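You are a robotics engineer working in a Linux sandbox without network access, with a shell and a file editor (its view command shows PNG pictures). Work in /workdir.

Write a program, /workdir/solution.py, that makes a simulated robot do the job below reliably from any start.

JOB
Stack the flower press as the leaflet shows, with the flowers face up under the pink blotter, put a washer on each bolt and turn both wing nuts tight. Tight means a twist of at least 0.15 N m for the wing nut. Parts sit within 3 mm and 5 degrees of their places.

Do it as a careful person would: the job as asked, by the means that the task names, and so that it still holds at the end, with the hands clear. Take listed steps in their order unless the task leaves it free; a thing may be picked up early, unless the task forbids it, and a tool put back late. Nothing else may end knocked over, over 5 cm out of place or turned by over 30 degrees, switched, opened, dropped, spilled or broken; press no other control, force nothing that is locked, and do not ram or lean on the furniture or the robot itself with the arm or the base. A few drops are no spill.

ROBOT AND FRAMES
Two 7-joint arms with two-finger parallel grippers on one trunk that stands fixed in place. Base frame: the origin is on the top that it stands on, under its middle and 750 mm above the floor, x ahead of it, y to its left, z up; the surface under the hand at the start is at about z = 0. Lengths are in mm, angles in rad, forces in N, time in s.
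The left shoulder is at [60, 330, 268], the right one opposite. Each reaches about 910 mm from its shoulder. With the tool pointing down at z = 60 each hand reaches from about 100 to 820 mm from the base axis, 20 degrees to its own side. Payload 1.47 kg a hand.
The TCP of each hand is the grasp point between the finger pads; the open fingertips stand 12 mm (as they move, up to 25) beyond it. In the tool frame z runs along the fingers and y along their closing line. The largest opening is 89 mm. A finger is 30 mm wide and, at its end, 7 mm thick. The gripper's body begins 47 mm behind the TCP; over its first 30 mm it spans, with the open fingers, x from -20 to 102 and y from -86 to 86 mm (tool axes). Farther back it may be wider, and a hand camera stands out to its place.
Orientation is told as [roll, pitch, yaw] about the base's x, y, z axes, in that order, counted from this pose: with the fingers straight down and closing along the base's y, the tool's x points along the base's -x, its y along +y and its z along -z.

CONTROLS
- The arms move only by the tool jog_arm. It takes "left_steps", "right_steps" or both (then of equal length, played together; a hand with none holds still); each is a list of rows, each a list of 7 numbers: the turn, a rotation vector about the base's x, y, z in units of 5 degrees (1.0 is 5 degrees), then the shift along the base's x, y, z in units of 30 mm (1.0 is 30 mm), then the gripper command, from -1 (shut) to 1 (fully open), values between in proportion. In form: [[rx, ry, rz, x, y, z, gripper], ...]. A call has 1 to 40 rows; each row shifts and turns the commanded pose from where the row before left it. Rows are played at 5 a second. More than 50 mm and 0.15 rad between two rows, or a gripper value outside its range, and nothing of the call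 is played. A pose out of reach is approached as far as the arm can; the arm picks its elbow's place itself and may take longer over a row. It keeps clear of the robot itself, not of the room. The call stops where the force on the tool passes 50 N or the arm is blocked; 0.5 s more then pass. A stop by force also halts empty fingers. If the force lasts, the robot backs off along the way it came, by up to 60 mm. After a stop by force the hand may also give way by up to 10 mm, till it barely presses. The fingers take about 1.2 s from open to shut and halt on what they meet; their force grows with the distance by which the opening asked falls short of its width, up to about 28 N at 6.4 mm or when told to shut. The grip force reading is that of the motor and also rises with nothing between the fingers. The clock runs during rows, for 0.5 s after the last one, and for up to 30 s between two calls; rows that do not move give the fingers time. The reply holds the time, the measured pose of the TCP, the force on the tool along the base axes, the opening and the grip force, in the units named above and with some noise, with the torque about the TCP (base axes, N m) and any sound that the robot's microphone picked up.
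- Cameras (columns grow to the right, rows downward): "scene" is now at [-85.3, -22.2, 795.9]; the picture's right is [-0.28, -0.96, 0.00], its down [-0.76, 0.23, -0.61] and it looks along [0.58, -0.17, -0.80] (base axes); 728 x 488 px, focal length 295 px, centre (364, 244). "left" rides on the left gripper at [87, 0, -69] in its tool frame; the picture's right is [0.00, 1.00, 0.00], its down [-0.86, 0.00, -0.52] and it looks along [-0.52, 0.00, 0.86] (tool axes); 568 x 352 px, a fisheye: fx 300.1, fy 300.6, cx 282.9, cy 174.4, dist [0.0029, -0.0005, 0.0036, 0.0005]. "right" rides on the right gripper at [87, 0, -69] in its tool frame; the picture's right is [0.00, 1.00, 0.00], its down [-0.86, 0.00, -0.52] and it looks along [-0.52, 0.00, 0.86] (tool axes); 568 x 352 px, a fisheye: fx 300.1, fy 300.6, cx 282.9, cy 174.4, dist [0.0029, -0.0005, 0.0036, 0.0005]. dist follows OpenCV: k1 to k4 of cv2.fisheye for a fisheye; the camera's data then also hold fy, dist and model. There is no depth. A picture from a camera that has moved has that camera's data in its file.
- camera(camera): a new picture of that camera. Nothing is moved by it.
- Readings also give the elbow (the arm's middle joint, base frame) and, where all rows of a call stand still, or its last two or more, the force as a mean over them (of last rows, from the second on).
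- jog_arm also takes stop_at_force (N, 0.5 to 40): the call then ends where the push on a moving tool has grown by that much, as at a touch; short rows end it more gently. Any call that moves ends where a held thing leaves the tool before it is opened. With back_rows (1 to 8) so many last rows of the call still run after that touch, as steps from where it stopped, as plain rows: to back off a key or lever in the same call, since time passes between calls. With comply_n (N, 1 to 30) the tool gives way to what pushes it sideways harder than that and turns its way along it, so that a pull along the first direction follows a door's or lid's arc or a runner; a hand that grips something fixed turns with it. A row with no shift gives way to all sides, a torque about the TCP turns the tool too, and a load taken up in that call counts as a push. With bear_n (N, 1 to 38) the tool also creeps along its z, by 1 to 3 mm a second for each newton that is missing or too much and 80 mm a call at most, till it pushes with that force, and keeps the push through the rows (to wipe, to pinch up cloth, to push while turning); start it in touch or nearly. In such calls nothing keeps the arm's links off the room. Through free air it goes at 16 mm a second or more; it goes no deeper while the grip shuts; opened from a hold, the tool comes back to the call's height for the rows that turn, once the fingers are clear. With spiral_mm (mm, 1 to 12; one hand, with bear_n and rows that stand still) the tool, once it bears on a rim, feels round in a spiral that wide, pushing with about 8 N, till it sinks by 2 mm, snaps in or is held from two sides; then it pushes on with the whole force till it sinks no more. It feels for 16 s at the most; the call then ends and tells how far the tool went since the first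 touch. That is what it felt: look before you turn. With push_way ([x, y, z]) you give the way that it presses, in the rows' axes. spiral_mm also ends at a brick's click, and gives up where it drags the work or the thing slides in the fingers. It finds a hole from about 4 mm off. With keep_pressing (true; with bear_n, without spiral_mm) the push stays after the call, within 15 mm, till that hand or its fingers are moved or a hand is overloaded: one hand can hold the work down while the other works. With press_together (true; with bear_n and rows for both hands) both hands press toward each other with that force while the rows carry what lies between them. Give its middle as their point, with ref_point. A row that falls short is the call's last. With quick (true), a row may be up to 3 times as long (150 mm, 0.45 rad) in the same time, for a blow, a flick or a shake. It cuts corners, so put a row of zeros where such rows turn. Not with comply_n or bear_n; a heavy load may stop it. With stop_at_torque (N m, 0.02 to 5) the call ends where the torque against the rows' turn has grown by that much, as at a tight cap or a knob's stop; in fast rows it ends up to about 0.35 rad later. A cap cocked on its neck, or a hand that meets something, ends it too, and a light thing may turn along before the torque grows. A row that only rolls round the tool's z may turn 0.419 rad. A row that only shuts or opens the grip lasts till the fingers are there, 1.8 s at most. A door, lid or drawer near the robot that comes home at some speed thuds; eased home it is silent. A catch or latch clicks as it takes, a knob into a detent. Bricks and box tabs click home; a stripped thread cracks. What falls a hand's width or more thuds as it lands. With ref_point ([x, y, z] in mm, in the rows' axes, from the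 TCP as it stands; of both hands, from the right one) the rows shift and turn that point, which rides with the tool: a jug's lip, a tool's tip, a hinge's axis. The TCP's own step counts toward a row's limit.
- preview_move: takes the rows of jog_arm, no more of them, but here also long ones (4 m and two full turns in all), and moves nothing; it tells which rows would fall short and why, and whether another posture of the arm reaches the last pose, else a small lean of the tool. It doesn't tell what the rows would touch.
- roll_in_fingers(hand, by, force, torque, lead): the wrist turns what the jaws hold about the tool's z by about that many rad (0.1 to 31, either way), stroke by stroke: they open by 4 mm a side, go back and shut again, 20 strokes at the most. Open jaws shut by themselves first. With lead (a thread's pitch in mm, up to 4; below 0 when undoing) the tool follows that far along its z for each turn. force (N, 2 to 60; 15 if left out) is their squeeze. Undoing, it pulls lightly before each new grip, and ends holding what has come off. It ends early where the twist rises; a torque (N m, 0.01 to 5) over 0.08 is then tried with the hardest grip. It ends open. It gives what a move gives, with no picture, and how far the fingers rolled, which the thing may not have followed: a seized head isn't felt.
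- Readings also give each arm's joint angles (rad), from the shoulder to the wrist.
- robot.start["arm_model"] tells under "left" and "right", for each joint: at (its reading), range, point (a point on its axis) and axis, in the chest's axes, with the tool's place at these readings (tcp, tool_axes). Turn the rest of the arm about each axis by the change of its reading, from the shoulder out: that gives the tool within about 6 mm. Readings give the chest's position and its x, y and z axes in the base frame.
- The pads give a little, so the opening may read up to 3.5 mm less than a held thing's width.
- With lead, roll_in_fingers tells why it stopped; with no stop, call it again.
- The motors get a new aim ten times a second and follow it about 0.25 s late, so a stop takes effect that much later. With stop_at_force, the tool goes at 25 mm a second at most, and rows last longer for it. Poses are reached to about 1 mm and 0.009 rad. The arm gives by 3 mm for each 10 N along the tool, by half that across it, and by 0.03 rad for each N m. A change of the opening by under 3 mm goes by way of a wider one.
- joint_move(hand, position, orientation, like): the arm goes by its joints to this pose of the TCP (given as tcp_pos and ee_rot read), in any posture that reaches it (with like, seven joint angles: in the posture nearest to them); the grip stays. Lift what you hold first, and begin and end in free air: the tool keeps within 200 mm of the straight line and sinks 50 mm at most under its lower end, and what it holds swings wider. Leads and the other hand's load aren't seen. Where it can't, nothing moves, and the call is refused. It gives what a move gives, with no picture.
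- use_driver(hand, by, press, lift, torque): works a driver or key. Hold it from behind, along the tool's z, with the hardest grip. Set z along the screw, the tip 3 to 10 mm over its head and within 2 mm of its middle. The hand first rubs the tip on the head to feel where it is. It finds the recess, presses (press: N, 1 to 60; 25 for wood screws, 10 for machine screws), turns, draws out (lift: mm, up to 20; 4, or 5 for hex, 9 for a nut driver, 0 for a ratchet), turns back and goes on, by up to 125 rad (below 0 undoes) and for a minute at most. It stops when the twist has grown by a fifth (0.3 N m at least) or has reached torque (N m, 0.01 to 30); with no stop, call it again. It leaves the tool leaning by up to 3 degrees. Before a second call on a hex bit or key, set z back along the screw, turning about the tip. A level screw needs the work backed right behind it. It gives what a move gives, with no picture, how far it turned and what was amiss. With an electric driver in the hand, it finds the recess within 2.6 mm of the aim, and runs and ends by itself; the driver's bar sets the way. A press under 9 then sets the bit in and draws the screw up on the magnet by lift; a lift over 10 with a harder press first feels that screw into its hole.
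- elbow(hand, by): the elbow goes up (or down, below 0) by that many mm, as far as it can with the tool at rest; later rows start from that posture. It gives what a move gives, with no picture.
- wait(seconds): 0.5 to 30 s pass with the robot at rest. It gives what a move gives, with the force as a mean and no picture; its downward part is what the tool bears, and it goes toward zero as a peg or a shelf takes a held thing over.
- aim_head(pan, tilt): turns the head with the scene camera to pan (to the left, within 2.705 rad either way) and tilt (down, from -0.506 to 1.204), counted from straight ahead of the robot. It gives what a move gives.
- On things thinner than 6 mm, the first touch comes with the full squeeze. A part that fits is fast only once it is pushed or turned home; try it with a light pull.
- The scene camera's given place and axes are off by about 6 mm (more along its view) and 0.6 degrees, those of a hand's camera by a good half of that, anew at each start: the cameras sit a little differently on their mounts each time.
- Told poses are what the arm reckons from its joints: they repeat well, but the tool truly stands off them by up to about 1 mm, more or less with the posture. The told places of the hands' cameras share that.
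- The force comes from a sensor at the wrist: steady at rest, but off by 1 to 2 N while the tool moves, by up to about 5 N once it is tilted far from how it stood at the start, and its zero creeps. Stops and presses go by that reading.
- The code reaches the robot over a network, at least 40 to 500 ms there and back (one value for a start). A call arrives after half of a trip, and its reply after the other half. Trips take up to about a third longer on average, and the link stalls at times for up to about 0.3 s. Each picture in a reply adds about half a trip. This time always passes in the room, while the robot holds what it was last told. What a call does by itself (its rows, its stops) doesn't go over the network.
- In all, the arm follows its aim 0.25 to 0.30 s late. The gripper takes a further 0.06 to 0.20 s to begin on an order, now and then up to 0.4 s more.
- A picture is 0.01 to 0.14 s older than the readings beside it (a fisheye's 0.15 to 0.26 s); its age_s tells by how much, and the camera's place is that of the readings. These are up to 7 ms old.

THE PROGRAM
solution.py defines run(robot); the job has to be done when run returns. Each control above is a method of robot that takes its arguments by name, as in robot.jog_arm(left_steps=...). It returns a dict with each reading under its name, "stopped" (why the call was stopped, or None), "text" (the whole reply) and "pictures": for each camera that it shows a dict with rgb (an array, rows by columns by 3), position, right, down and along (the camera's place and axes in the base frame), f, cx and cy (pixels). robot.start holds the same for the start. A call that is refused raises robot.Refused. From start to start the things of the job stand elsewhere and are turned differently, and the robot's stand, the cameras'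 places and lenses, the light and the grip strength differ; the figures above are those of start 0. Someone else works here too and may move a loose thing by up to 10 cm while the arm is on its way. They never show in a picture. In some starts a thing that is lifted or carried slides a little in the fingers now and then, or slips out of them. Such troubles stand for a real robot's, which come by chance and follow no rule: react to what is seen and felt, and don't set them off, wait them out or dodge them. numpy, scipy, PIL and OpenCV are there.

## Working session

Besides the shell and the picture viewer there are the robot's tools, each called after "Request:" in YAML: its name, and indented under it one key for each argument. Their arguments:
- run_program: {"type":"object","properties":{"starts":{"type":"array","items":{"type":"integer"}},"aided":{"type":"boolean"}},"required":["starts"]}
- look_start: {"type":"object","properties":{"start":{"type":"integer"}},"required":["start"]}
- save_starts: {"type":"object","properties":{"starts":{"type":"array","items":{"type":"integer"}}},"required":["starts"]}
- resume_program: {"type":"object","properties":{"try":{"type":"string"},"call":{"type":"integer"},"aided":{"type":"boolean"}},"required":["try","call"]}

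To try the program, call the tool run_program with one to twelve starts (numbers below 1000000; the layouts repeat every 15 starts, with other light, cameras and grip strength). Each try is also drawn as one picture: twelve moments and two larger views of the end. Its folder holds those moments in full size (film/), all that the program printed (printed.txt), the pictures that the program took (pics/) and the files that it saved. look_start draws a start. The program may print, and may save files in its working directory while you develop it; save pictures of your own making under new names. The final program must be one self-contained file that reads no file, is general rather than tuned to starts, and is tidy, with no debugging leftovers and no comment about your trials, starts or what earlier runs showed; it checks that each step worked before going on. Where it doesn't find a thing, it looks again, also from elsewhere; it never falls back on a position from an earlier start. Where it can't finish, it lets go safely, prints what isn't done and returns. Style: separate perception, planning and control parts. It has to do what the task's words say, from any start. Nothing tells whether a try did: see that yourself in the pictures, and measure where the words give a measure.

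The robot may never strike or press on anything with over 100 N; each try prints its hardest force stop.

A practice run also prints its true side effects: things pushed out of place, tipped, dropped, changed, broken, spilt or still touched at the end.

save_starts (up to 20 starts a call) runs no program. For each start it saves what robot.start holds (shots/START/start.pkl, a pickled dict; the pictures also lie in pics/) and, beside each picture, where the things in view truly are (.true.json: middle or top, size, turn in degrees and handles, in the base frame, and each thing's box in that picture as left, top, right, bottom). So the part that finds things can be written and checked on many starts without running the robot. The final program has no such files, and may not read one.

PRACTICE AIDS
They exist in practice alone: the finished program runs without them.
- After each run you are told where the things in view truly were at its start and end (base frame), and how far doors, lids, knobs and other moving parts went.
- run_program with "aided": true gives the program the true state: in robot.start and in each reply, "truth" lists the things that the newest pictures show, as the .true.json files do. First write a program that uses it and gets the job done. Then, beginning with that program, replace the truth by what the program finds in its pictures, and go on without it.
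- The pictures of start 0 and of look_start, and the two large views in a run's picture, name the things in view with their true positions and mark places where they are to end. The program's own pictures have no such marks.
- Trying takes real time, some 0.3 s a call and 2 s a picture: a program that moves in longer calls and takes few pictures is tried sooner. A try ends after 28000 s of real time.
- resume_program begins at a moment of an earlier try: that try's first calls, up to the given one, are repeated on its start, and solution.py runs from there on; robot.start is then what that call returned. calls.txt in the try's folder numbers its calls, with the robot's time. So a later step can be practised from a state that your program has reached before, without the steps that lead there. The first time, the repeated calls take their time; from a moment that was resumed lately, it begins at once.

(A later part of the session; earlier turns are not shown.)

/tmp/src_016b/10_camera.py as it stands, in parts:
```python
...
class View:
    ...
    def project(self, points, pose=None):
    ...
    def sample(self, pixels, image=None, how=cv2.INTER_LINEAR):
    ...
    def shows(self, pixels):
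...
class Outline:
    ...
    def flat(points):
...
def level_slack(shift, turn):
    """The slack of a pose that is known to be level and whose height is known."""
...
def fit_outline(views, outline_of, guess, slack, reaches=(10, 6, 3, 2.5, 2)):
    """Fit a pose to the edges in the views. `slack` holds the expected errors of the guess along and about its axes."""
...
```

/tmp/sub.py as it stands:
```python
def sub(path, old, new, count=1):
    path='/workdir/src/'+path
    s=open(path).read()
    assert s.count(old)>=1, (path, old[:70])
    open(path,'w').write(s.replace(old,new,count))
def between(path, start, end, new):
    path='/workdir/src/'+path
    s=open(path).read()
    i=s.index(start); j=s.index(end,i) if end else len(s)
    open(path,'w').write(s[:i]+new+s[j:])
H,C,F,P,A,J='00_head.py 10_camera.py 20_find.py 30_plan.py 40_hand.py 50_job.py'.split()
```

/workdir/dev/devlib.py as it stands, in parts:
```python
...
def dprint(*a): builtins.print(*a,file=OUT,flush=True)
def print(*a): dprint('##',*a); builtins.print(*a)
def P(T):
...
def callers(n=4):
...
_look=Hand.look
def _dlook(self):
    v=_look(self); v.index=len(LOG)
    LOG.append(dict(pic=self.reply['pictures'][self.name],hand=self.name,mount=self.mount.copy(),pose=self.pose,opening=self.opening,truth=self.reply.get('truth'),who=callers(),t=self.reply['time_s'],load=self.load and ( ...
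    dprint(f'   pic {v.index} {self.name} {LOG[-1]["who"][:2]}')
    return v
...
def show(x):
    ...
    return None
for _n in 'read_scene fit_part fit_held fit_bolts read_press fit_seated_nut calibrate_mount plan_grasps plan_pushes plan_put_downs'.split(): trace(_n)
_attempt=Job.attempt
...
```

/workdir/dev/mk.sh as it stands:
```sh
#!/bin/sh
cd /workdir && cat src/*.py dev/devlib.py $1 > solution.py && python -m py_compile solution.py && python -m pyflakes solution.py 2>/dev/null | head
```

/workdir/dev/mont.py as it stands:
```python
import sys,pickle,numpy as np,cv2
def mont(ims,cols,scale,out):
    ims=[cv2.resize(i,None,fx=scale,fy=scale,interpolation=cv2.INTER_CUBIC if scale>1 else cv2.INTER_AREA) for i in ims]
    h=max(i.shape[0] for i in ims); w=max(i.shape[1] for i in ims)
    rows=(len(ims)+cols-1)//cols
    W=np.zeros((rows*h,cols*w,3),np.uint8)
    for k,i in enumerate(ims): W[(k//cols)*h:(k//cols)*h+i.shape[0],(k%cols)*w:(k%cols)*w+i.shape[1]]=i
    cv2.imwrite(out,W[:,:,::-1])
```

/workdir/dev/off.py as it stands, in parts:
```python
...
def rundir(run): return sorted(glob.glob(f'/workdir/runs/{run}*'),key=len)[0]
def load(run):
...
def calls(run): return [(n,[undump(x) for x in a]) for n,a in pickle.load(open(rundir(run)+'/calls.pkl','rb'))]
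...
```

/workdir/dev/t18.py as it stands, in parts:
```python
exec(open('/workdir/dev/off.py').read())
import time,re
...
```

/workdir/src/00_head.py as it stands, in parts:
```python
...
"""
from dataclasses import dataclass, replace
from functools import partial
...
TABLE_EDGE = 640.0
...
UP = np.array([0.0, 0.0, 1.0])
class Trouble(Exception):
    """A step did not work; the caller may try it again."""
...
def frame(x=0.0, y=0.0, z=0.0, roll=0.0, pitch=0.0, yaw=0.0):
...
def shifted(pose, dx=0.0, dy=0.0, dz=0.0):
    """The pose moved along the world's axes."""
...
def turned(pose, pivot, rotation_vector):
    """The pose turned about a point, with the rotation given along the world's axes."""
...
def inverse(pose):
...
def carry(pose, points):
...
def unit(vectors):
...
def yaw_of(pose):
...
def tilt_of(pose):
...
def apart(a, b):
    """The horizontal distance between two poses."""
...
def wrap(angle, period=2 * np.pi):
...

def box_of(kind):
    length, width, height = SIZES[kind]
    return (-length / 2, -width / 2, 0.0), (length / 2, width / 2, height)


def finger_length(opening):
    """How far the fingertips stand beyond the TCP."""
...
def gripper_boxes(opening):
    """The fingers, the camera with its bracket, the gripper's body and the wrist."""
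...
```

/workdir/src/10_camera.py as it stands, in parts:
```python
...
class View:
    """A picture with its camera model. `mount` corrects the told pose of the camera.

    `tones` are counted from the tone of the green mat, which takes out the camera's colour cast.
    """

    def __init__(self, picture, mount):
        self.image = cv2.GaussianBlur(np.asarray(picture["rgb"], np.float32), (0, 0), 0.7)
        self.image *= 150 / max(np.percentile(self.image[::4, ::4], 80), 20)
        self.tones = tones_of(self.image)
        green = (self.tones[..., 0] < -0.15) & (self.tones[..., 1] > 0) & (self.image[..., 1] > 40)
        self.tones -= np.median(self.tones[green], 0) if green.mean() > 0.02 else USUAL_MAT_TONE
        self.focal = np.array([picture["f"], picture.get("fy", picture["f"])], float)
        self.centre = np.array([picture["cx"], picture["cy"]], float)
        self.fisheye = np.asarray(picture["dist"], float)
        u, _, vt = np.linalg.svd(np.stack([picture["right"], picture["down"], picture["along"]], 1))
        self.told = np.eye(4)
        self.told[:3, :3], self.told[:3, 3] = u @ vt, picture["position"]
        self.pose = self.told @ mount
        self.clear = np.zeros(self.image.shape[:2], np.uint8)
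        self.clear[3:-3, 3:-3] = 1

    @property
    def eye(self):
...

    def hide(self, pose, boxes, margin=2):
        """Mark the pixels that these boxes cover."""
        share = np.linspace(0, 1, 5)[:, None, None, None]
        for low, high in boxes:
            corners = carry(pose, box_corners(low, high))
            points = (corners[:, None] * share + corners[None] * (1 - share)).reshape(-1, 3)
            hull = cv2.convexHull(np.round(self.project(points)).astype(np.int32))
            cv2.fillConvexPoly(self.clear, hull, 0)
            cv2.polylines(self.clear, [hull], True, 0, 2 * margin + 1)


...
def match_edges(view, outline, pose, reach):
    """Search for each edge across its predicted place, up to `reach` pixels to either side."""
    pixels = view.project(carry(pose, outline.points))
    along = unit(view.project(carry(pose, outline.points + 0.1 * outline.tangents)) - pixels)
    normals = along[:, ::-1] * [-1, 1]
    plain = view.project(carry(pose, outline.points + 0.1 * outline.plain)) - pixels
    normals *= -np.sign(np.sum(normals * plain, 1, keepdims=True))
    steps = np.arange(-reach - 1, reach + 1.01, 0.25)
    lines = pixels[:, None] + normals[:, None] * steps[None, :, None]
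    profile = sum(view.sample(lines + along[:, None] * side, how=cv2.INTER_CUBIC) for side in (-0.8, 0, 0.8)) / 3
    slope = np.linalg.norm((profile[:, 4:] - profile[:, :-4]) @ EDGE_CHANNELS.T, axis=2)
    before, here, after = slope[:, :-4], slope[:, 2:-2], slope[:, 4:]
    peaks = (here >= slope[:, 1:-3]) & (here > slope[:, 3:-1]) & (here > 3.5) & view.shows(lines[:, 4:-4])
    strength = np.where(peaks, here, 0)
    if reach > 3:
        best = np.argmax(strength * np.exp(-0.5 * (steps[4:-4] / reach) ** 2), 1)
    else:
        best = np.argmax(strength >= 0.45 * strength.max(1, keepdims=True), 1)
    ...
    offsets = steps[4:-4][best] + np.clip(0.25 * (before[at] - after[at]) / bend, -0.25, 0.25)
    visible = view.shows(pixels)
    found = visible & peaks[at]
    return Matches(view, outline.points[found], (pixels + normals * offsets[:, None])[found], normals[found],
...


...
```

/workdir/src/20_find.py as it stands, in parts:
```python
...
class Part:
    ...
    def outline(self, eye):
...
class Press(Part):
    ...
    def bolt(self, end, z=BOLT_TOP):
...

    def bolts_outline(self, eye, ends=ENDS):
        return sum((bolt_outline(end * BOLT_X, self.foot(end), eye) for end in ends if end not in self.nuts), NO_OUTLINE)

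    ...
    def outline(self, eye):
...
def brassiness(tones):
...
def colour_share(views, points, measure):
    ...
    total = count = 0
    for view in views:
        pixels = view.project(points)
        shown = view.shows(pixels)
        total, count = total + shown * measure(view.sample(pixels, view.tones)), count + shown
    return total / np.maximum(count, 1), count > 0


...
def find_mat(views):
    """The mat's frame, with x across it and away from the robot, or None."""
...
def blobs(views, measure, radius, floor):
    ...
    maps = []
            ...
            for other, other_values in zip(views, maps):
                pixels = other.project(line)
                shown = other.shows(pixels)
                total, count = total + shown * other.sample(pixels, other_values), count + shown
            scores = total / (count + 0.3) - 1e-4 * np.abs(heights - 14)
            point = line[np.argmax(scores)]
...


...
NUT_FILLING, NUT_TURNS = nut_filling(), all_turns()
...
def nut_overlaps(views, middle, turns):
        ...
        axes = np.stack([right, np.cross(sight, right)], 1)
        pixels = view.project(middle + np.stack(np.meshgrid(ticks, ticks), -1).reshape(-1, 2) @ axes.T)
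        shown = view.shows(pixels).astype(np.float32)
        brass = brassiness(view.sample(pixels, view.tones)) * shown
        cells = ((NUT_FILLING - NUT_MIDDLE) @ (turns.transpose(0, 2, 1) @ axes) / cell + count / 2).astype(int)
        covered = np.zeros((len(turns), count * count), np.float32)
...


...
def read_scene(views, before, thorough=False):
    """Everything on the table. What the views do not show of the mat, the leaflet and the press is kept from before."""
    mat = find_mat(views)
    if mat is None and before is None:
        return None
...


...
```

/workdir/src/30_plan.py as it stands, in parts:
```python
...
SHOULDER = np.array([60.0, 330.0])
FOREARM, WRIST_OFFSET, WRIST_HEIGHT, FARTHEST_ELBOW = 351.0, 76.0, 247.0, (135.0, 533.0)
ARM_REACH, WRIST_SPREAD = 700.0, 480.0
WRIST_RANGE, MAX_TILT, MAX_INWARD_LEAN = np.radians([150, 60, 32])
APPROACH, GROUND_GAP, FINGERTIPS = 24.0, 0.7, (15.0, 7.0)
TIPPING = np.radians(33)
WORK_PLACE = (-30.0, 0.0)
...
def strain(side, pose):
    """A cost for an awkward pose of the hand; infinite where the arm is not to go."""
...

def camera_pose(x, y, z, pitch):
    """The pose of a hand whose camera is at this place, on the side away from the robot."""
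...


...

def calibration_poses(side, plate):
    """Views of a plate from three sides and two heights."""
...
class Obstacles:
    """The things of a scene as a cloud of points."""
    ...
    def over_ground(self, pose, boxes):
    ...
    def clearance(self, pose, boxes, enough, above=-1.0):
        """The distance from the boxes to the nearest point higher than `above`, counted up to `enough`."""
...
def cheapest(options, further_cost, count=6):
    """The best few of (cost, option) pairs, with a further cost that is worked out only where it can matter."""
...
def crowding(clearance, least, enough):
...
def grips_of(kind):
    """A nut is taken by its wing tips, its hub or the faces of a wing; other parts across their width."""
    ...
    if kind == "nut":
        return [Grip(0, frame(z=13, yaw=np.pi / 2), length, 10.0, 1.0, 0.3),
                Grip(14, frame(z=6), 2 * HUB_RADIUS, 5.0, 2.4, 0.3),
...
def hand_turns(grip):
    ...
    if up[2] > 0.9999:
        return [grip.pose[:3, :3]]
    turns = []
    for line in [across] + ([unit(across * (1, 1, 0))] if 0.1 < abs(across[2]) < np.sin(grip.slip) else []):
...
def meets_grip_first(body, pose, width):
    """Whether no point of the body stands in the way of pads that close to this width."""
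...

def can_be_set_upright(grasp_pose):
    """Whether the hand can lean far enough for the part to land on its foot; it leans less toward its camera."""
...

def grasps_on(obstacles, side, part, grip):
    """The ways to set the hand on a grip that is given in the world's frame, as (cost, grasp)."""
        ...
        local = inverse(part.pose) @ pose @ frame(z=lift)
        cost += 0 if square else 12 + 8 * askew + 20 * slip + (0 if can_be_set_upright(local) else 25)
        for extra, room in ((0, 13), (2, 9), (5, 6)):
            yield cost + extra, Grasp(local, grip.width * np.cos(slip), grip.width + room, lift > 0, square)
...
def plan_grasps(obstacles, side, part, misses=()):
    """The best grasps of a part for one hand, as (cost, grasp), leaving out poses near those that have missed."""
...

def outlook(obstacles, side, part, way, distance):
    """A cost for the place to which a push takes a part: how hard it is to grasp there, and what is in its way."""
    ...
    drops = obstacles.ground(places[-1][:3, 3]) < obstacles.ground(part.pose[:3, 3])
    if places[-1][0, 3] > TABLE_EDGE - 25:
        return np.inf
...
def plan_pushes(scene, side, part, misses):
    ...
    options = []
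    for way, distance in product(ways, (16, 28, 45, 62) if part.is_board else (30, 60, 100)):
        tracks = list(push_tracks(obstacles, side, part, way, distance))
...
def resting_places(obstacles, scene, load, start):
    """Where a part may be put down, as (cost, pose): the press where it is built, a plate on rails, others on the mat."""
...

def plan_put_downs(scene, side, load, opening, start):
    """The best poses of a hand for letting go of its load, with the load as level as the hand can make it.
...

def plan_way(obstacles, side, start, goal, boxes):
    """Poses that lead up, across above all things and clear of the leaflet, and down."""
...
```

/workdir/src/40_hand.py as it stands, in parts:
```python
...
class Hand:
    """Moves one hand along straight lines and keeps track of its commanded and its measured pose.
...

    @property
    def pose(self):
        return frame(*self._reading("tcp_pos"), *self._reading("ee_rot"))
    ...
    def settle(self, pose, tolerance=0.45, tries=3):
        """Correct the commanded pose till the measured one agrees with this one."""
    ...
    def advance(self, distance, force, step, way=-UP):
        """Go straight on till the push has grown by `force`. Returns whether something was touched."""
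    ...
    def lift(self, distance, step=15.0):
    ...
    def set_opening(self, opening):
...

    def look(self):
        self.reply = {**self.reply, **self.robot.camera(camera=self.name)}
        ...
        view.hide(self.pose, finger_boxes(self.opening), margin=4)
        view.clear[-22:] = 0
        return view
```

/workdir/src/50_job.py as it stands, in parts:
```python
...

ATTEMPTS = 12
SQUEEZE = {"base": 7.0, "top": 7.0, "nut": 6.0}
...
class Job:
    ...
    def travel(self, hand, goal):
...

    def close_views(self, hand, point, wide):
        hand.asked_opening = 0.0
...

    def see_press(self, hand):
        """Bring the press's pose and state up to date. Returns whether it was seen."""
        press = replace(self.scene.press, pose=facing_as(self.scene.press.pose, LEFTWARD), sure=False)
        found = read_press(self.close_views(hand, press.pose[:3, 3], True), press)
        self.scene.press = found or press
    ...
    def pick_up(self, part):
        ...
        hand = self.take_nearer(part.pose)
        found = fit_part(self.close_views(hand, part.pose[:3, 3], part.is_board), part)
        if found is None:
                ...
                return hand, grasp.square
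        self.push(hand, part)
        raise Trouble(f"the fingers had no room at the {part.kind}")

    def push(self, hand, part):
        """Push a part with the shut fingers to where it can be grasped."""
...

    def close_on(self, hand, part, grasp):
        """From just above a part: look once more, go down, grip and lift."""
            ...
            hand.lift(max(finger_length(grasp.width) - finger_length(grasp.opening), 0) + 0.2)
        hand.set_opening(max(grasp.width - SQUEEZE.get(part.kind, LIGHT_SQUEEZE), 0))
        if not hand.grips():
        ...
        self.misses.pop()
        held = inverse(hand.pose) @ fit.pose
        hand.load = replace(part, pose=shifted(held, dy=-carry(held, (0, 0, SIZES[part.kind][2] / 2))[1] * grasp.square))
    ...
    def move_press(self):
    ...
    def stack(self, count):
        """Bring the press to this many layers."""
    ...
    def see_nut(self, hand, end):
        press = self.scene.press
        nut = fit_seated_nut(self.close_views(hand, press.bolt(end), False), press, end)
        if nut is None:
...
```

```bash
cd /workdir; cat > /tmp/e1.py <<'EOF'
exec(open('/tmp/sub.py').read())
# occlusion
sub(H,'''def box_of(kind):''','''def is_behind(pose, box, eye, points):
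    """Whether a box at this pose stands between the eye and each point."""
    eye, points = carry(inverse(pose), eye), carry(inverse(pose), points)
    cuts = [(np.array(corner) - eye) / (points - eye + 1e-9) for corner in box]
    return np.minimum(*cuts).max(-1) < np.minimum(np.maximum(*cuts).min(-1), 1)


def box_of(kind):''')
sub(C,'''    `tones` are counted from the tone of the green mat, which takes out the camera's colour cast.
''','''    `tones` are counted from the tone of the green mat, which takes out the camera's colour cast.
    `screen` is a thing that may stand in the way of what is looked for.
''')
sub(C,'''        self.clear[3:-3, 3:-3] = 1
''','''        self.clear[3:-3, 3:-3] = 1
        self.screen = None
''')
sub(C,'''    def hide(self''','''    def sees(self, points):
        shown = self.shows(self.project(points))
        return shown if self.screen is None else shown & ~self.screen.hides(self.eye, points)

    def hide(self''')
sub(C,"    visible = view.shows(pixels)\n","    visible = view.sees(carry(pose, outline.points))\n")
sub(F,'''    def bolts_outline(''','''    def hides(self, eye, points):
        low, high = box_of("base")
        return is_behind(self.pose, (low, (*high[:2], self.height - 1.5)), eye, points)

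    def bolts_outline(''')
sub(F,'''        pixels = view.project(points)
        shown = view.shows(pixels)
        total, count = total + shown * measure(view.sample(pixels, view.tones)), count + shown
''','''        shown = view.sees(points)
        total, count = total + shown * measure(view.sample(view.project(points), view.tones)), count + shown
''')
sub(F,'''                pixels = other.project(line)
                shown = other.shows(pixels)
                total, count = total + shown * other.sample(pixels, other_values), count + shown
''','''                shown = other.sees(line)
                total, count = total + shown * other.sample(other.project(line), other_values), count + shown
''')
sub(F,'''        pixels = view.project(middle + np.stack(np.meshgrid(ticks, ticks), -1).reshape(-1, 2) @ axes.T)
        shown = view.shows(pixels).astype(np.float32)
        brass = brassiness(view.sample(pixels, view.tones)) * shown
''','''        points = middle + np.stack(np.meshgrid(ticks, ticks), -1).reshape(-1, 2) @ axes.T
        shown = view.sees(points).astype(np.float32)
        brass = brassiness(view.sample(view.project(points), view.tones)) * shown
''')
sub(F,'''    for view in views:
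        for part in parts + ([press] if press else []):
''','''    for view in views:
        view.screen = press
        for part in parts + ([press] if press else []):
''')
sub(F,'''    mat = find_mat(views)
''','''    views = [view.copy() for view in views]
    mat = find_mat(views)
''')
sub(C,'''    @property
    def eye(self):''','''    def copy(self):
        view = copy(self)
        view.clear = self.clear.copy()
        return view

    @property
    def eye(self):''')
sub(H,"from dataclasses","from copy import copy\nfrom dataclasses")
sub(A,'''    def look(self):''','''    def look(self, screen=None):''')
sub(A,'''        view.clear[-22:] = 0
''','''        view.clear[-22:] = 0
        view.screen = screen
''')
between(P,'def camera_pose','def calibration_poses','''def camera_pose(x, y, z, pitch=np.radians(22), yaw=np.pi):
    """The pose of a hand whose camera is at this place; unless told otherwise, on the side away from the robot."""
    return frame(x, y, z, pitch=pitch, yaw=yaw) @ frame(*-CAMERA_PLACE)


def survey_poses(side, second_round):
    if second_round:
        return [camera_pose(450, side * 330, 280), camera_pose(345, side * 150, 280, 0.0, -side * np.pi / 2)]
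    return [camera_pose(490, side * y, 330) for y in (270, 70)]


def close_poses(side, part, screen):
    """Two poses from which a hand sees a part past its fingers and past the screen."""
    ahead, aside, height = (8, 50, 140) if part.is_board else (20, 40, 112)
    body = part.points()

    def cost(pose):
        hidden = screen.hides(carry(pose, CAMERA_PLACE), body).mean() if screen else 0
        return 10 * max(hidden - 0.1, 0) + abs(wrap(yaw_of(pose) - np.pi)) + 0.1 * min(strain(side, pose), 5)

    poses = sorted((frame(*part.pose[:2, 3], height, yaw=np.pi + turn) @ frame(ahead, way * aside)
                    for turn in np.radians([0, -45, 45, -90, 90]) for way in (-1, 1)), key=cost)
    eyes = [carry(pose, CAMERA_PLACE) for pose in poses]
    return [poses[0], next(pose for pose, eye in zip(poses, eyes) if np.linalg.norm(eye - eyes[0]) > 55)]


''')
sub(P,"FOREARM, WRIST_OFFSET","CAMERA_PLACE = np.array([-87.0, 0.0, 69.0])\nFOREARM, WRIST_OFFSET")
between(J,'    def close_views','    def see_press','''    def screen_for(self, part):
        """The press, where it may hide a part."""
        return None if part.kind == "base" else self.scene.press

    def close_views(self, hand, part):
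        hand.asked_opening = 0.0
        views, screen = [], self.screen_for(part)
        for pose in sorted(close_poses(hand.side, part, screen), key=lambda pose: apart(pose, hand.pose)):
            self.travel(hand, pose)
            views.append(hand.look(screen))
        return views

''')
sub(J,"self.close_views(hand, press.pose[:3, 3], True)","self.close_views(hand, press)")
sub(J,"self.close_views(hand, part.pose[:3, 3], part.is_board)","self.close_views(hand, part)")
sub(J,"self.close_views(hand, press.bolt(end), False)",'self.close_views(hand, Part("nut", frame(*press.bolt(end))))')
between(J,'    def close_on','        hand.set_opening(max(grasp.width - SQ','''    def last_look(self, hand, part):
        """The pose of a part as seen from just above it, unless it is hidden from there."""
        view, turn = hand.look(self.screen_for(part)), 1e-5 if part.kind == "washer" else 0.03
        if not part.is_board and view.sees(part.points()).mean() < 0.4:
            return part.pose
        fit = fit_outline([view], part.outline, part.pose, level_slack(1.5, turn), (6, 3, 2.5, 2))
        if fit.support < 0.45:
            raise Trouble(f"the {part.kind} has moved")
        return fit.pose

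    def close_on(self, hand, part, grasp):
        """From just above a part: go down, grip and lift."""
        pose = self.last_look(hand, part)
        goal = pose @ grasp.pose
        down = -goal[:3, 2]
        hand.settle(goal @ frame(z=APPROACH))
        self.misses.append(goal)
        if not hand.advance(APPROACH - (4 if grasp.on_ground else 0), 4.0, 3.0, down) and grasp.on_ground:
            hand.advance(9, 2.5, 0.8, down)
        if grasp.on_ground and abs(goal[2, 1]) > 0.15:
            hand.lift(1.5)
            hand.set_opening(grasp.width + 3.5)
            hand.advance(9, 2.5, 0.8, down)
        if (goal[:3, 3] - hand.pose[:3, 3]) @ down > 2.5:
            raise Trouble(f"a finger met something on its way to the {part.kind}")
        if grasp.on_ground:
            hand.lift(max(finger_length(grasp.width) - finger_length(hand.opening), 0) + 0.2)
''')
sub(J,"held = inverse(hand.pose) @ fit.pose","held = inverse(hand.pose) @ pose")
# press out of the way
sub(J,'''        self.push(hand, part)
        raise''','''        if is_wedged_by_press(self.scene, part, self.misses):
            self.move_press()
        else:
            self.push(hand, part)
        raise''')
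sub(P,'''def outlook(''','''def is_wedged_by_press(scene, part, misses):
    """Whether a washer or a nut lies close by the press, and the press can be taken away from it."""
    if part.is_board or np.any(np.abs(carry(inverse(scene.press.pose), part.pose[:3, 3])[:2]) > (108, 59)):
        return False
    return any(plan_grasps(Obstacles(scene, scene.press), side, scene.press, misses) for side in (1, -1))


def outlook(''')
sub(P,"else (30, 60, 100))","else (25, 50))")
sub(P,"if places[-1][0, 3] > TABLE_EDGE - 25:","if places[-1][0, 3] > max(TABLE_EDGE - 50, part.pose[0, 3]):")
# leaning grasps of upright small parts, nut righting
sub(P,'''        return [grip.pose[:3, :3]]
''','''        leans = np.radians([0] if grip.width > 40 else [0, -15, 15, -30, 30])
        return [(grip.pose @ frame(pitch=lean))[:3, :3] for lean in leans]
''')
sub(P,"length, 10.0, 1.0, 0.3)","length, 10.0, 1.0, 0.36)")
between(P,'def plan_put_downs','def plan_way','''def righting_cost(obstacles, pose):
    """How hard it will be to lean a hand far over the top of a part that topples from this pose."""
    hand = frame(*pose[:2, 3], 35, pitch=MAX_TILT, yaw=np.arctan2(pose[1, 2], pose[0, 2]))
    room = obstacles.clearance(hand, gripper_boxes(45.0), 12.0)
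    return min(min(strain(side, hand) for side in (1, -1)) + crowding(room, 0, 12.0), 40)


def plan_put_downs(scene, side, load, opening, start):
    """The best poses of a hand for letting go of its load, with the load as level as the hand can make it."""
    obstacles = Obstacles(scene, scene.press if load.kind == "base" else None)
    boxes = gripper_boxes(opening + 10)
    options = []
    for cost, place in resting_places(obstacles, scene, load, start):
        level = place @ inverse(load.pose)
        for short in np.arange(0, max(tilt_of(level), 0.01), 0.08):
            pose = turned(level, place[:3, 3], unit(np.cross(level[:3, 2], UP)) * short)
            pose = shifted(pose, dz=place[2, 3] - replace(load, pose=pose @ load.pose).points()[:, 2].min())
            drop = max(GROUND_GAP - obstacles.over_ground(pose, boxes), 0)
            toppling = 70 if short > TIPPING else 30 * short
            options.append((cost + strain(side, pose) + toppling + 1.5 * drop, shifted(pose, dz=drop)))

    def further_cost(pose):
        righting = righting_cost(obstacles, pose @ load.pose) if tilt_of(pose @ load.pose) > TIPPING else 0
        return crowding(obstacles.clearance(pose, boxes, 5.0), 0.6, 5.0) + righting

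    return cheapest(options, further_cost)


''')
sub(J,"ATTEMPTS = 12","ATTEMPTS = 16")
EOF
python /tmp/e1.py; sed -i 's/^def _dlook(self):/def _dlook(self,*a):/; s/v=_look(self);/v=_look(self,*a);/' dev/devlib.py; dev/mk.sh
cat > dev/t19.py <<'EOF'
exec(open('/workdir/dev/off.py').read())
import time
# nut righting: synthetic states A and B
sc=[a[1] for n,a in calls('018_start55') if n=='read_scene' and a[1] is not None][-1]; sc.parts=[]
print(show(sc.press),P(sc.mat))
rng=np.random.default_rng(0)
for state in 'BA':
  for k in range(8):
    x,y,yaw=rng.uniform(360,570),rng.uniform(-150,300),rng.uniform(0,6.28)
    pose=frame(x,y,0,yaw=yaw)@(frame(roll=np.radians(119)) if state=='B' else frame(roll=np.radians(89),pitch=np.radians(16)))
    nut=Part('nut',pose); nut.pose=shifted(pose,dz=8.3-nut.points()[:,2].min()); sc.parts=[nut]
    if np.all(np.abs(carry(inverse(sc.press.pose),nut.pose[:3,3])[:2])<(95,45)): continue
    story=f'{state} ({x:.0f} {y:.0f}) top {np.degrees(np.arctan2(pose[1,2],pose[0,2])):.0f}:'; t=time.time()
    for step in range(3):
        ob=Obstacles(sc,nut); g=sorted([(c,s,g) for s in (1,-1) for c,g in plan_grasps(ob,s,nut)],key=lambda p:p[0])
        if not g: story+=' NO GRASP'; break
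        c,s,g=g[0]; hp=nut.pose@g.pose; load=Part('nut',inverse(g.pose)); sc.parts=[]
        pd=plan_put_downs(sc,s,load,g.width,nut.pose)
        if not pd: story+=' NO PUT'; break
        end=pd[0][1]@load.pose; drop=replace(load,pose=end).points()[:,2].min()-8
        story+=f' | c{c:.0f} s{s} lean {np.degrees(tilt_of(hp)):.0f}>{np.degrees(tilt_of(pd[0][1])):.0f} left {np.degrees(tilt_of(end)):.0f} drop {drop:.0f} at {end[0,3]:.0f},{end[1,3]:.0f} c{pd[0][0]:.0f}'
        if tilt_of(end)<TIPPING: break
        h=np.arctan2(end[1,2],end[0,2]); nut=Part('nut',frame(*end[:2,3],0,yaw=h+np.pi/2)@frame(roll=np.radians(119))); nut.pose=shifted(nut.pose,dz=8.3-nut.points()[:,2].min()); sc.parts=[nut]
    print(story,'%.0fs'%(time.time()-t))
EOF
python dev/t19.py
```

```text
PRESS (448.1 83.2 8.0 | 0.0 0.0 89.3) L5 w[-1, 1] n[1] s0.86 (467.2 83.3 -0.0 | -0.0 -0.0 2.4)
B (494 -29) top -75: | c63 s1 lean 0>4 left 115 drop 0 at 521,-15 c77 | c63 s1 lean 0>4 left 115 drop 0 at 521,-15 c76 | c63 s1 lean 0>4 left 115 drop 0 at 521,-15 c76 4s
B (363 216) top -122: | c78 s-1 lean 0>4 left 115 drop 0 at 521,-15 c82 | c63 s1 lean 0>4 left 115 drop 0 at 521,-15 c76 | c63 s1 lean 0>4 left 115 drop 0 at 521,-15 c76 4s
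B (487 178) top 106: | c80 s1 lean 0>4 left 115 drop -0 at 538,186 c75 | c63 s1 lean 0>4 left 115 drop -0 at 538,186 c74 | c63 s1 lean 0>4 left 115 drop -0 at 538,186 c74 4s
B (556 217) top -89: | c69 s1 lean 0>4 left 115 drop -0 at 538,186 c78 | c63 s1 lean 0>4 left 115 drop -0 at 538,186 c74 | c63 s1 lean 0>4 left 115 drop -0 at 538,186 c74 4s
B (540 -135) top 173: | c66 s-1 lean 0>4 left 115 drop 0 at 501,-116 c79 | c63 s-1 lean 0>4 left 115 drop 0 at 501,-116 c78 | c63 s-1 lean 0>4 left 115 drop 0 at 501,-116 c78 4s
B (397 238) top 105: | c79 s1 lean 0>4 left 115 drop -0 at 538,186 c77 | c63 s1 lean 0>4 left 115 drop -0 at 538,186 c74 | c63 s1 lean 0>4 left 115 drop -0 at 538,186 c74 4s
B (386 152) top 143: | c63 s1 lean 0>4 left 115 drop -0 at 538,186 c77 | c63 s1 lean 0>4 left 115 drop -0 at 538,186 c74 | c63 s1 lean 0>4 left 115 drop -0 at 538,186 c74 4s
A (566 158) top 144: | c50 s1 lean 30>27 left 32 drop 3 at 538,186 c24 1s
A (505 25) top -41: | c60 s1 lean 15>56 left 18 drop 12 at 546,-13 c33 1s
A (512 86) top 22: | c39 s1 lean 15>56 left 18 drop 0 at 542,86 c14 1s
A (462 250) top -114: NO GRASP 1s
A (547 -48) top 135: | c39 s-1 lean 45>17 left 28 drop 0 at 521,-15 c16 1s
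```

```bash
cd /workdir; cat > /tmp/t.py <<'EOF'
exec(open('/workdir/dev/off.py').read())
sc=[a[1] for n,a in calls('018_start55') if n=='read_scene' and a[1] is not None][-1]; sc.parts=[]
nut=Part('nut',frame(500,200,0,yaw=np.pi)@frame(roll=np.radians(119))); nut.pose=shifted(nut.pose,dz=8.3-nut.points()[:,2].min()); print(P(nut.pose),nut.pose[:3,2])
ob=Obstacles(sc,nut); grip=grips_of('nut')[0]; grip=replace(grip,pose=nut.pose@grip.pose); print('tip',grip.pose[:3,3])
seen={}
for c,g in grasps_on(ob,1,nut,grip):
    hp=nut.pose@g.pose; key=(round(np.degrees(tilt_of(hp))*np.sign(hp[1,2])),round(np.degrees(yaw_of(hp))))
    if key not in seen or c<seen[key][0]: seen[key]=(c,np.round((inverse(hp)@grip.pose)[:3,3],1),round(ob.over_ground(hp,gripper_boxes(g.opening)[2:]),1),meets_grip_first(nut.points(),hp,g.width+3),round(np.degrees(tilt_of(g.pose))),can_be_set_upright(g.pose))
for k in sorted(seen): print(k,seen[k])
EOF
python /tmp/t.py
```

```text
(500.0 200.0 17.2 | 119.0 0.0 -180.0) [ 1.07110022e-16  8.74619707e-01 -4.84809620e-01]
tip [500.         211.37005619  10.92974629]
(-30, -90) (np.float64(77.93616707368997), array([ 12.5,   0. , -23.6]), 17.4, True, 149, np.False_)
(-30, 90) (np.float64(77.13186786518752), array([-12.5,   0. , -23.6]), 17.4, True, 149, np.False_)
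(-15, -90) (np.float64(74.42905132504981), array([ 12.5,   0. , -23.1]), 19.3, True, 134, np.False_)
(-15, 90) (np.float64(73.65693645310955), array([-12.5,   0. , -23.1]), 19.3, True, 134, np.False_)
(0, -90) (np.float64(64.62189242123583), array([  0. ,   0. , -22.5]), 19.9, True, 119, np.False_)
(0, 90) (np.float64(63.79454906707848), array([ -0. ,   0. , -22.5]), 19.9, True, 119, np.False_)
(15, -90) (np.float64(70.30444328048966), array([-12.5,   0. , -23.1]), 19.3, True, 104, np.False_)
(15, 90) (np.float64(69.42239001315588), array([ 12.5,  -0. , -23.1]), 19.3, True, 104, np.False_)
(30, -90) (np.float64(69.58544105662685), array([-12.5,  -0. , -23.6]), 17.4, True, 89, np.False_)
(30, 90) (np.float64(68.73514434323194), array([ 12.5,   0. , -23.6]), 17.4, True, 89, np.False_)
```

```bash
cd /workdir; cat > /tmp/e1.py <<'EOF'
exec(open('/tmp/sub.py').read())
between(P,'def can_be_set_upright','def grasps_on','''def leftover_tilt(grasp_pose):
    """How far from upright a part so held must be let go; the hand can lean less toward its camera than away."""
    return max(tilt_of(grasp_pose) - np.radians(56 if grasp_pose[2, 0] < 0 else 36), 0)


''')
sub(P,'''        cost += 0 if square else 12 + 8 * askew + 20 * slip + (0 if can_be_set_upright(local) else 25)
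''','''        if not square:
            leftover = leftover_tilt(local)
            cost += 12 + 8 * askew + 20 * slip + (45 if leftover > TIPPING else 30 * leftover)
''')
sub(P,"frame(z=13, yaw=np.pi / 2), length, 10.0, 1.0, 0.36)","frame(z=12, yaw=np.pi / 2), length, 9.0, 0.8, 0.36)")
sub(P,"TIPPING = np.radians(33)","TIPPING = np.radians(35)")
EOF
python /tmp/e1.py; python dev/t19.py; python - <<'EOF'
exec(open('/workdir/dev/off.py').read())
print(NUT_FILLING.mean(0))
for run in ('018_start50','018_start52','018_start57','018_start58','018_start45','018_start46'):
    import re
    t=open(rundir(run)+'/calls.txt').read().split('\n'); o=open(rundir(run)+'/out.txt').read()
    for name in ('the left washer','starting the left nut'):
        tt=float(re.search('===== '+name+r' t ([\d.]+)',o)[1]); print(run,name,tt,[l for l in t if l and l[0].isdigit() and abs(float(l.split()[1])-tt)<0.11])
EOF
```

```text
PRESS (448.1 83.2 8.0 | 0.0 0.0 89.3) L5 w[-1, 1] n[1] s0.86 (467.2 83.3 -0.0 | -0.0 -0.0 2.4)
B (494 -29) top -75: | c53 s-1 lean 60>27 left 32 drop 0 at 521,-15 c20 0s
B (363 216) top -122: | c66 s1 lean 30>57 left 32 drop 11 at 538,186 c40 1s
B (487 178) top 106: | c52 s1 lean 60>27 left 32 drop 0 at 538,186 c20 1s
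B (556 217) top -89: | c56 s-1 lean 60>27 left 32 drop 0 at 542,86 c23 0s
B (540 -135) top 173: | c57 s1 lean 60>27 left 32 drop 0 at 521,-15 c22 0s
B (397 238) top 105: | c67 s1 lean 60>27 left 32 drop 0 at 509,285 c22 1s
B (386 152) top 143: | c59 s-1 lean 30>57 left 32 drop 11 at 542,86 c40 1s
A (566 158) top 144: | c54 s-1 lean 30>27 left 32 drop 4 at 542,86 c26 1s
A (505 25) top -41: | c58 s-1 lean 30>27 left 32 drop 4 at 521,-15 c25 1s
A (512 86) top 22: | c40 s1 lean 30>27 left 32 drop 4 at 542,86 c25 1s
A (462 250) top -114: NO GRASP 1s
A (547 -48) top 135: | c42 s-1 lean 45>17 left 28 drop 0 at 521,-15 c16 1s
[-4.21062362e-16 -2.34654545e-16  6.82666667e+00]
018_start50 the left washer 488.4 ['290 488.4 s jog_arm', '291 488.5 s camera']
018_start50 starting the left nut 607.1 ['384 607.1 s jog_arm', '385 607.1 s camera']
018_start52 the left washer 473.3 ['296 473.3 s jog_arm', '297 473.4 s camera']
018_start52 starting the left nut 559.0 ['360 559.0 s jog_arm', '361 559.1 s camera']
018_start57 the left washer 395.9 ['232 395.9 s jog_arm']
018_start57 starting the left nut 542.9 ['333 542.9 s jog_arm', '334 543.0 s camera']
018_start58 the left washer 481.2 ['266 481.2 s jog_arm']
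018_start58 starting the left nut 582.7 ['332 582.7 s jog_arm']
018_start45 the left washer 769.6 ['452 769.6 s jog_arm', '453 769.6 s camera']
018_start45 starting the left nut 851.9 ['517 851.9 s jog_arm', '518 852.0 s camera']
018_start46 the left washer 582.5 ['330 582.5 s jog_arm', '331 582.6 s camera']
018_start46 starting the left nut 808.5 ['470 808.5 s jog_arm', '471 808.5 s camera']
```

```bash
cd /workdir; cat > dev/drop.py <<'EOF'

# ---- drop test: let parts fall at random points of their way; no tightening ----
import random, zlib
RNG=random.Random(); STEP=[None]; PLAN={}
DROPS={'washer':(1,2),'nut':(2,2),'base':(0,0,0,1)}; PLATE_DROPS=(0,0,0,0,1)
ATTEMPTS=24
def print(*a): dprint('##',*a)
_p2=Hand._play
def _ddrop(self,stations,**o):
    who=callers(3)
    if self.load and not o and len(stations)>3 and ('sight_bolts' in who or 'thread' in who[:1] or (self.load.kind=='base' and 'put_down' in who[:1])):
        key=STEP[0]
        if key not in PLAN: PLAN[key]=[RNG.choice([0,0,1,2]) if self.load.kind!='base' else 0 for _ in range(RNG.choice(DROPS.get(self.load.kind,PLATE_DROPS)))]
        if PLAN[key] and (self.load.kind=='base')==('base' in key):
            if PLAN[key][0]==0:
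                PLAN[key].pop(0); k=RNG.randint(1,len(stations)-2)
                _p2(self,stations[:k]); keep=self.asked_opening; kind=self.load.kind; self.load=None
                dprint('  DROP',kind,P(self.pose))
                self.asked_opening=self.opening+5; _p2(self,stations[k:k+2]); self.asked_opening=keep
                raise Trouble(f'TEST the {kind} was let fall')
            PLAN[key][0]-=1
    return _p2(self,stations,**o)
Hand._play=_ddrop
_a2=Job.attempt
def _dattempt2(self,name,action):
    STEP[0]=name
    if name.startswith(('tight','trying')): return True
    return _a2(self,name,action)
Job.attempt=_dattempt2
_r2=run
def run(robot):
    RNG.seed(zlib.crc32(np.asarray(robot.start['pictures']['scene']['rgb']).tobytes())); _r2(robot)
EOF
cat > dev/sum.py <<'EOF'
import sys,glob,re
short=[('TEST.*','D'),('the fingers had no room.*','room'),('a finger met.*','met'),('the fingers missed.*','miss'),('.* has moved.*','moved'),('.*not where it was seen.*','gone'),('no .* is to be seen.*','unseen'),('.*slipped out.*','SLIP'),('.*left the tool.*','SLIP'),('.*does not sit square.*','unsq'),('.*shifted in the.*','shift'),('it is not on the bolt.*','noton'),('the bolts are not.*','bolts'),('it does not lie flat.*','notflat')]
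for d in sorted(sum([glob.glob(f'/workdir/runs/{r}*') for r in sys.argv[1:]],[])):
    out='';last=None
    txt=open(d+'/out.txt').read()
    for l in txt.split('\n'):
        if l.startswith('====='): step=re.sub(r' t [\d.]+ real.*','',l[6:]).replace('the ','').replace('starting ','')
        w=None
        if l.startswith(' > plan_put_downs') and 'base' not in step: w='p'
        if l.startswith('##'):
            w=l[3:].split(': ',1)[-1] if l.startswith('## Trouble') else '['+l[3:60]+']'
            for a,b in short:
                if l.startswith('## Trouble') and re.fullmatch(a,w): w=b; break
            w=w[:70]
        if w:
            if step!=last: out+=f' |{step}:'; last=step
            out+=' '+w
    print(d.split('/')[-1],out,'Traceback'*('Traceback' in txt),re.findall(r'^real \d+',txt,re.M))
EOF
dev/mk.sh dev/drop.py; python dev/sum.py 018_start5[35]
```

```text
018_start53  |layer 5, top: D miss miss miss miss room room |left nut: moved |right nut: the left hand was stopped in row 9 (left hand): the arm was blocked (u the left hand was stopped in row 4 (left hand): the arm was blocked (u the left hand was stopped in row 9 (left hand): the arm was blocked (u the left hand was stopped in row 4 (left hand): the arm was blocked (u the left hand was stopped in row 9 (left hand): the arm was blocked (u the left hand was stopped in row 4 (left hand): the arm was blocked (u the left hand was stopped in row 1 (left hand): the arm was blocked (u the left hand was stopped in row 9 (left hand): the arm was blocked (u the left hand was stopped in row 4 (left hand): the arm was blocked (u the left hand was stopped in row 9 (left hand): the arm was blocked (u the left hand was stopped in row 4 (left hand): the arm was blocked (u the left hand was stopped in row 9 (left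 hand): the arm was blocked (u [The hands are not at rest: the left hand was stopped in r] [Not done: starting the right nut; tightening the left nut]  ['real 1939']
018_start55  |placing base: SLIP gone |layer 4, spacer: D |layer 5, top: gone |right nut: SLIP room room p p p SLIP p room room met met miss [Letting go: the left hand was stopped in row 3 (left hand] p p |last look: [The press is stacked and tight.]  ['real 2039']
```

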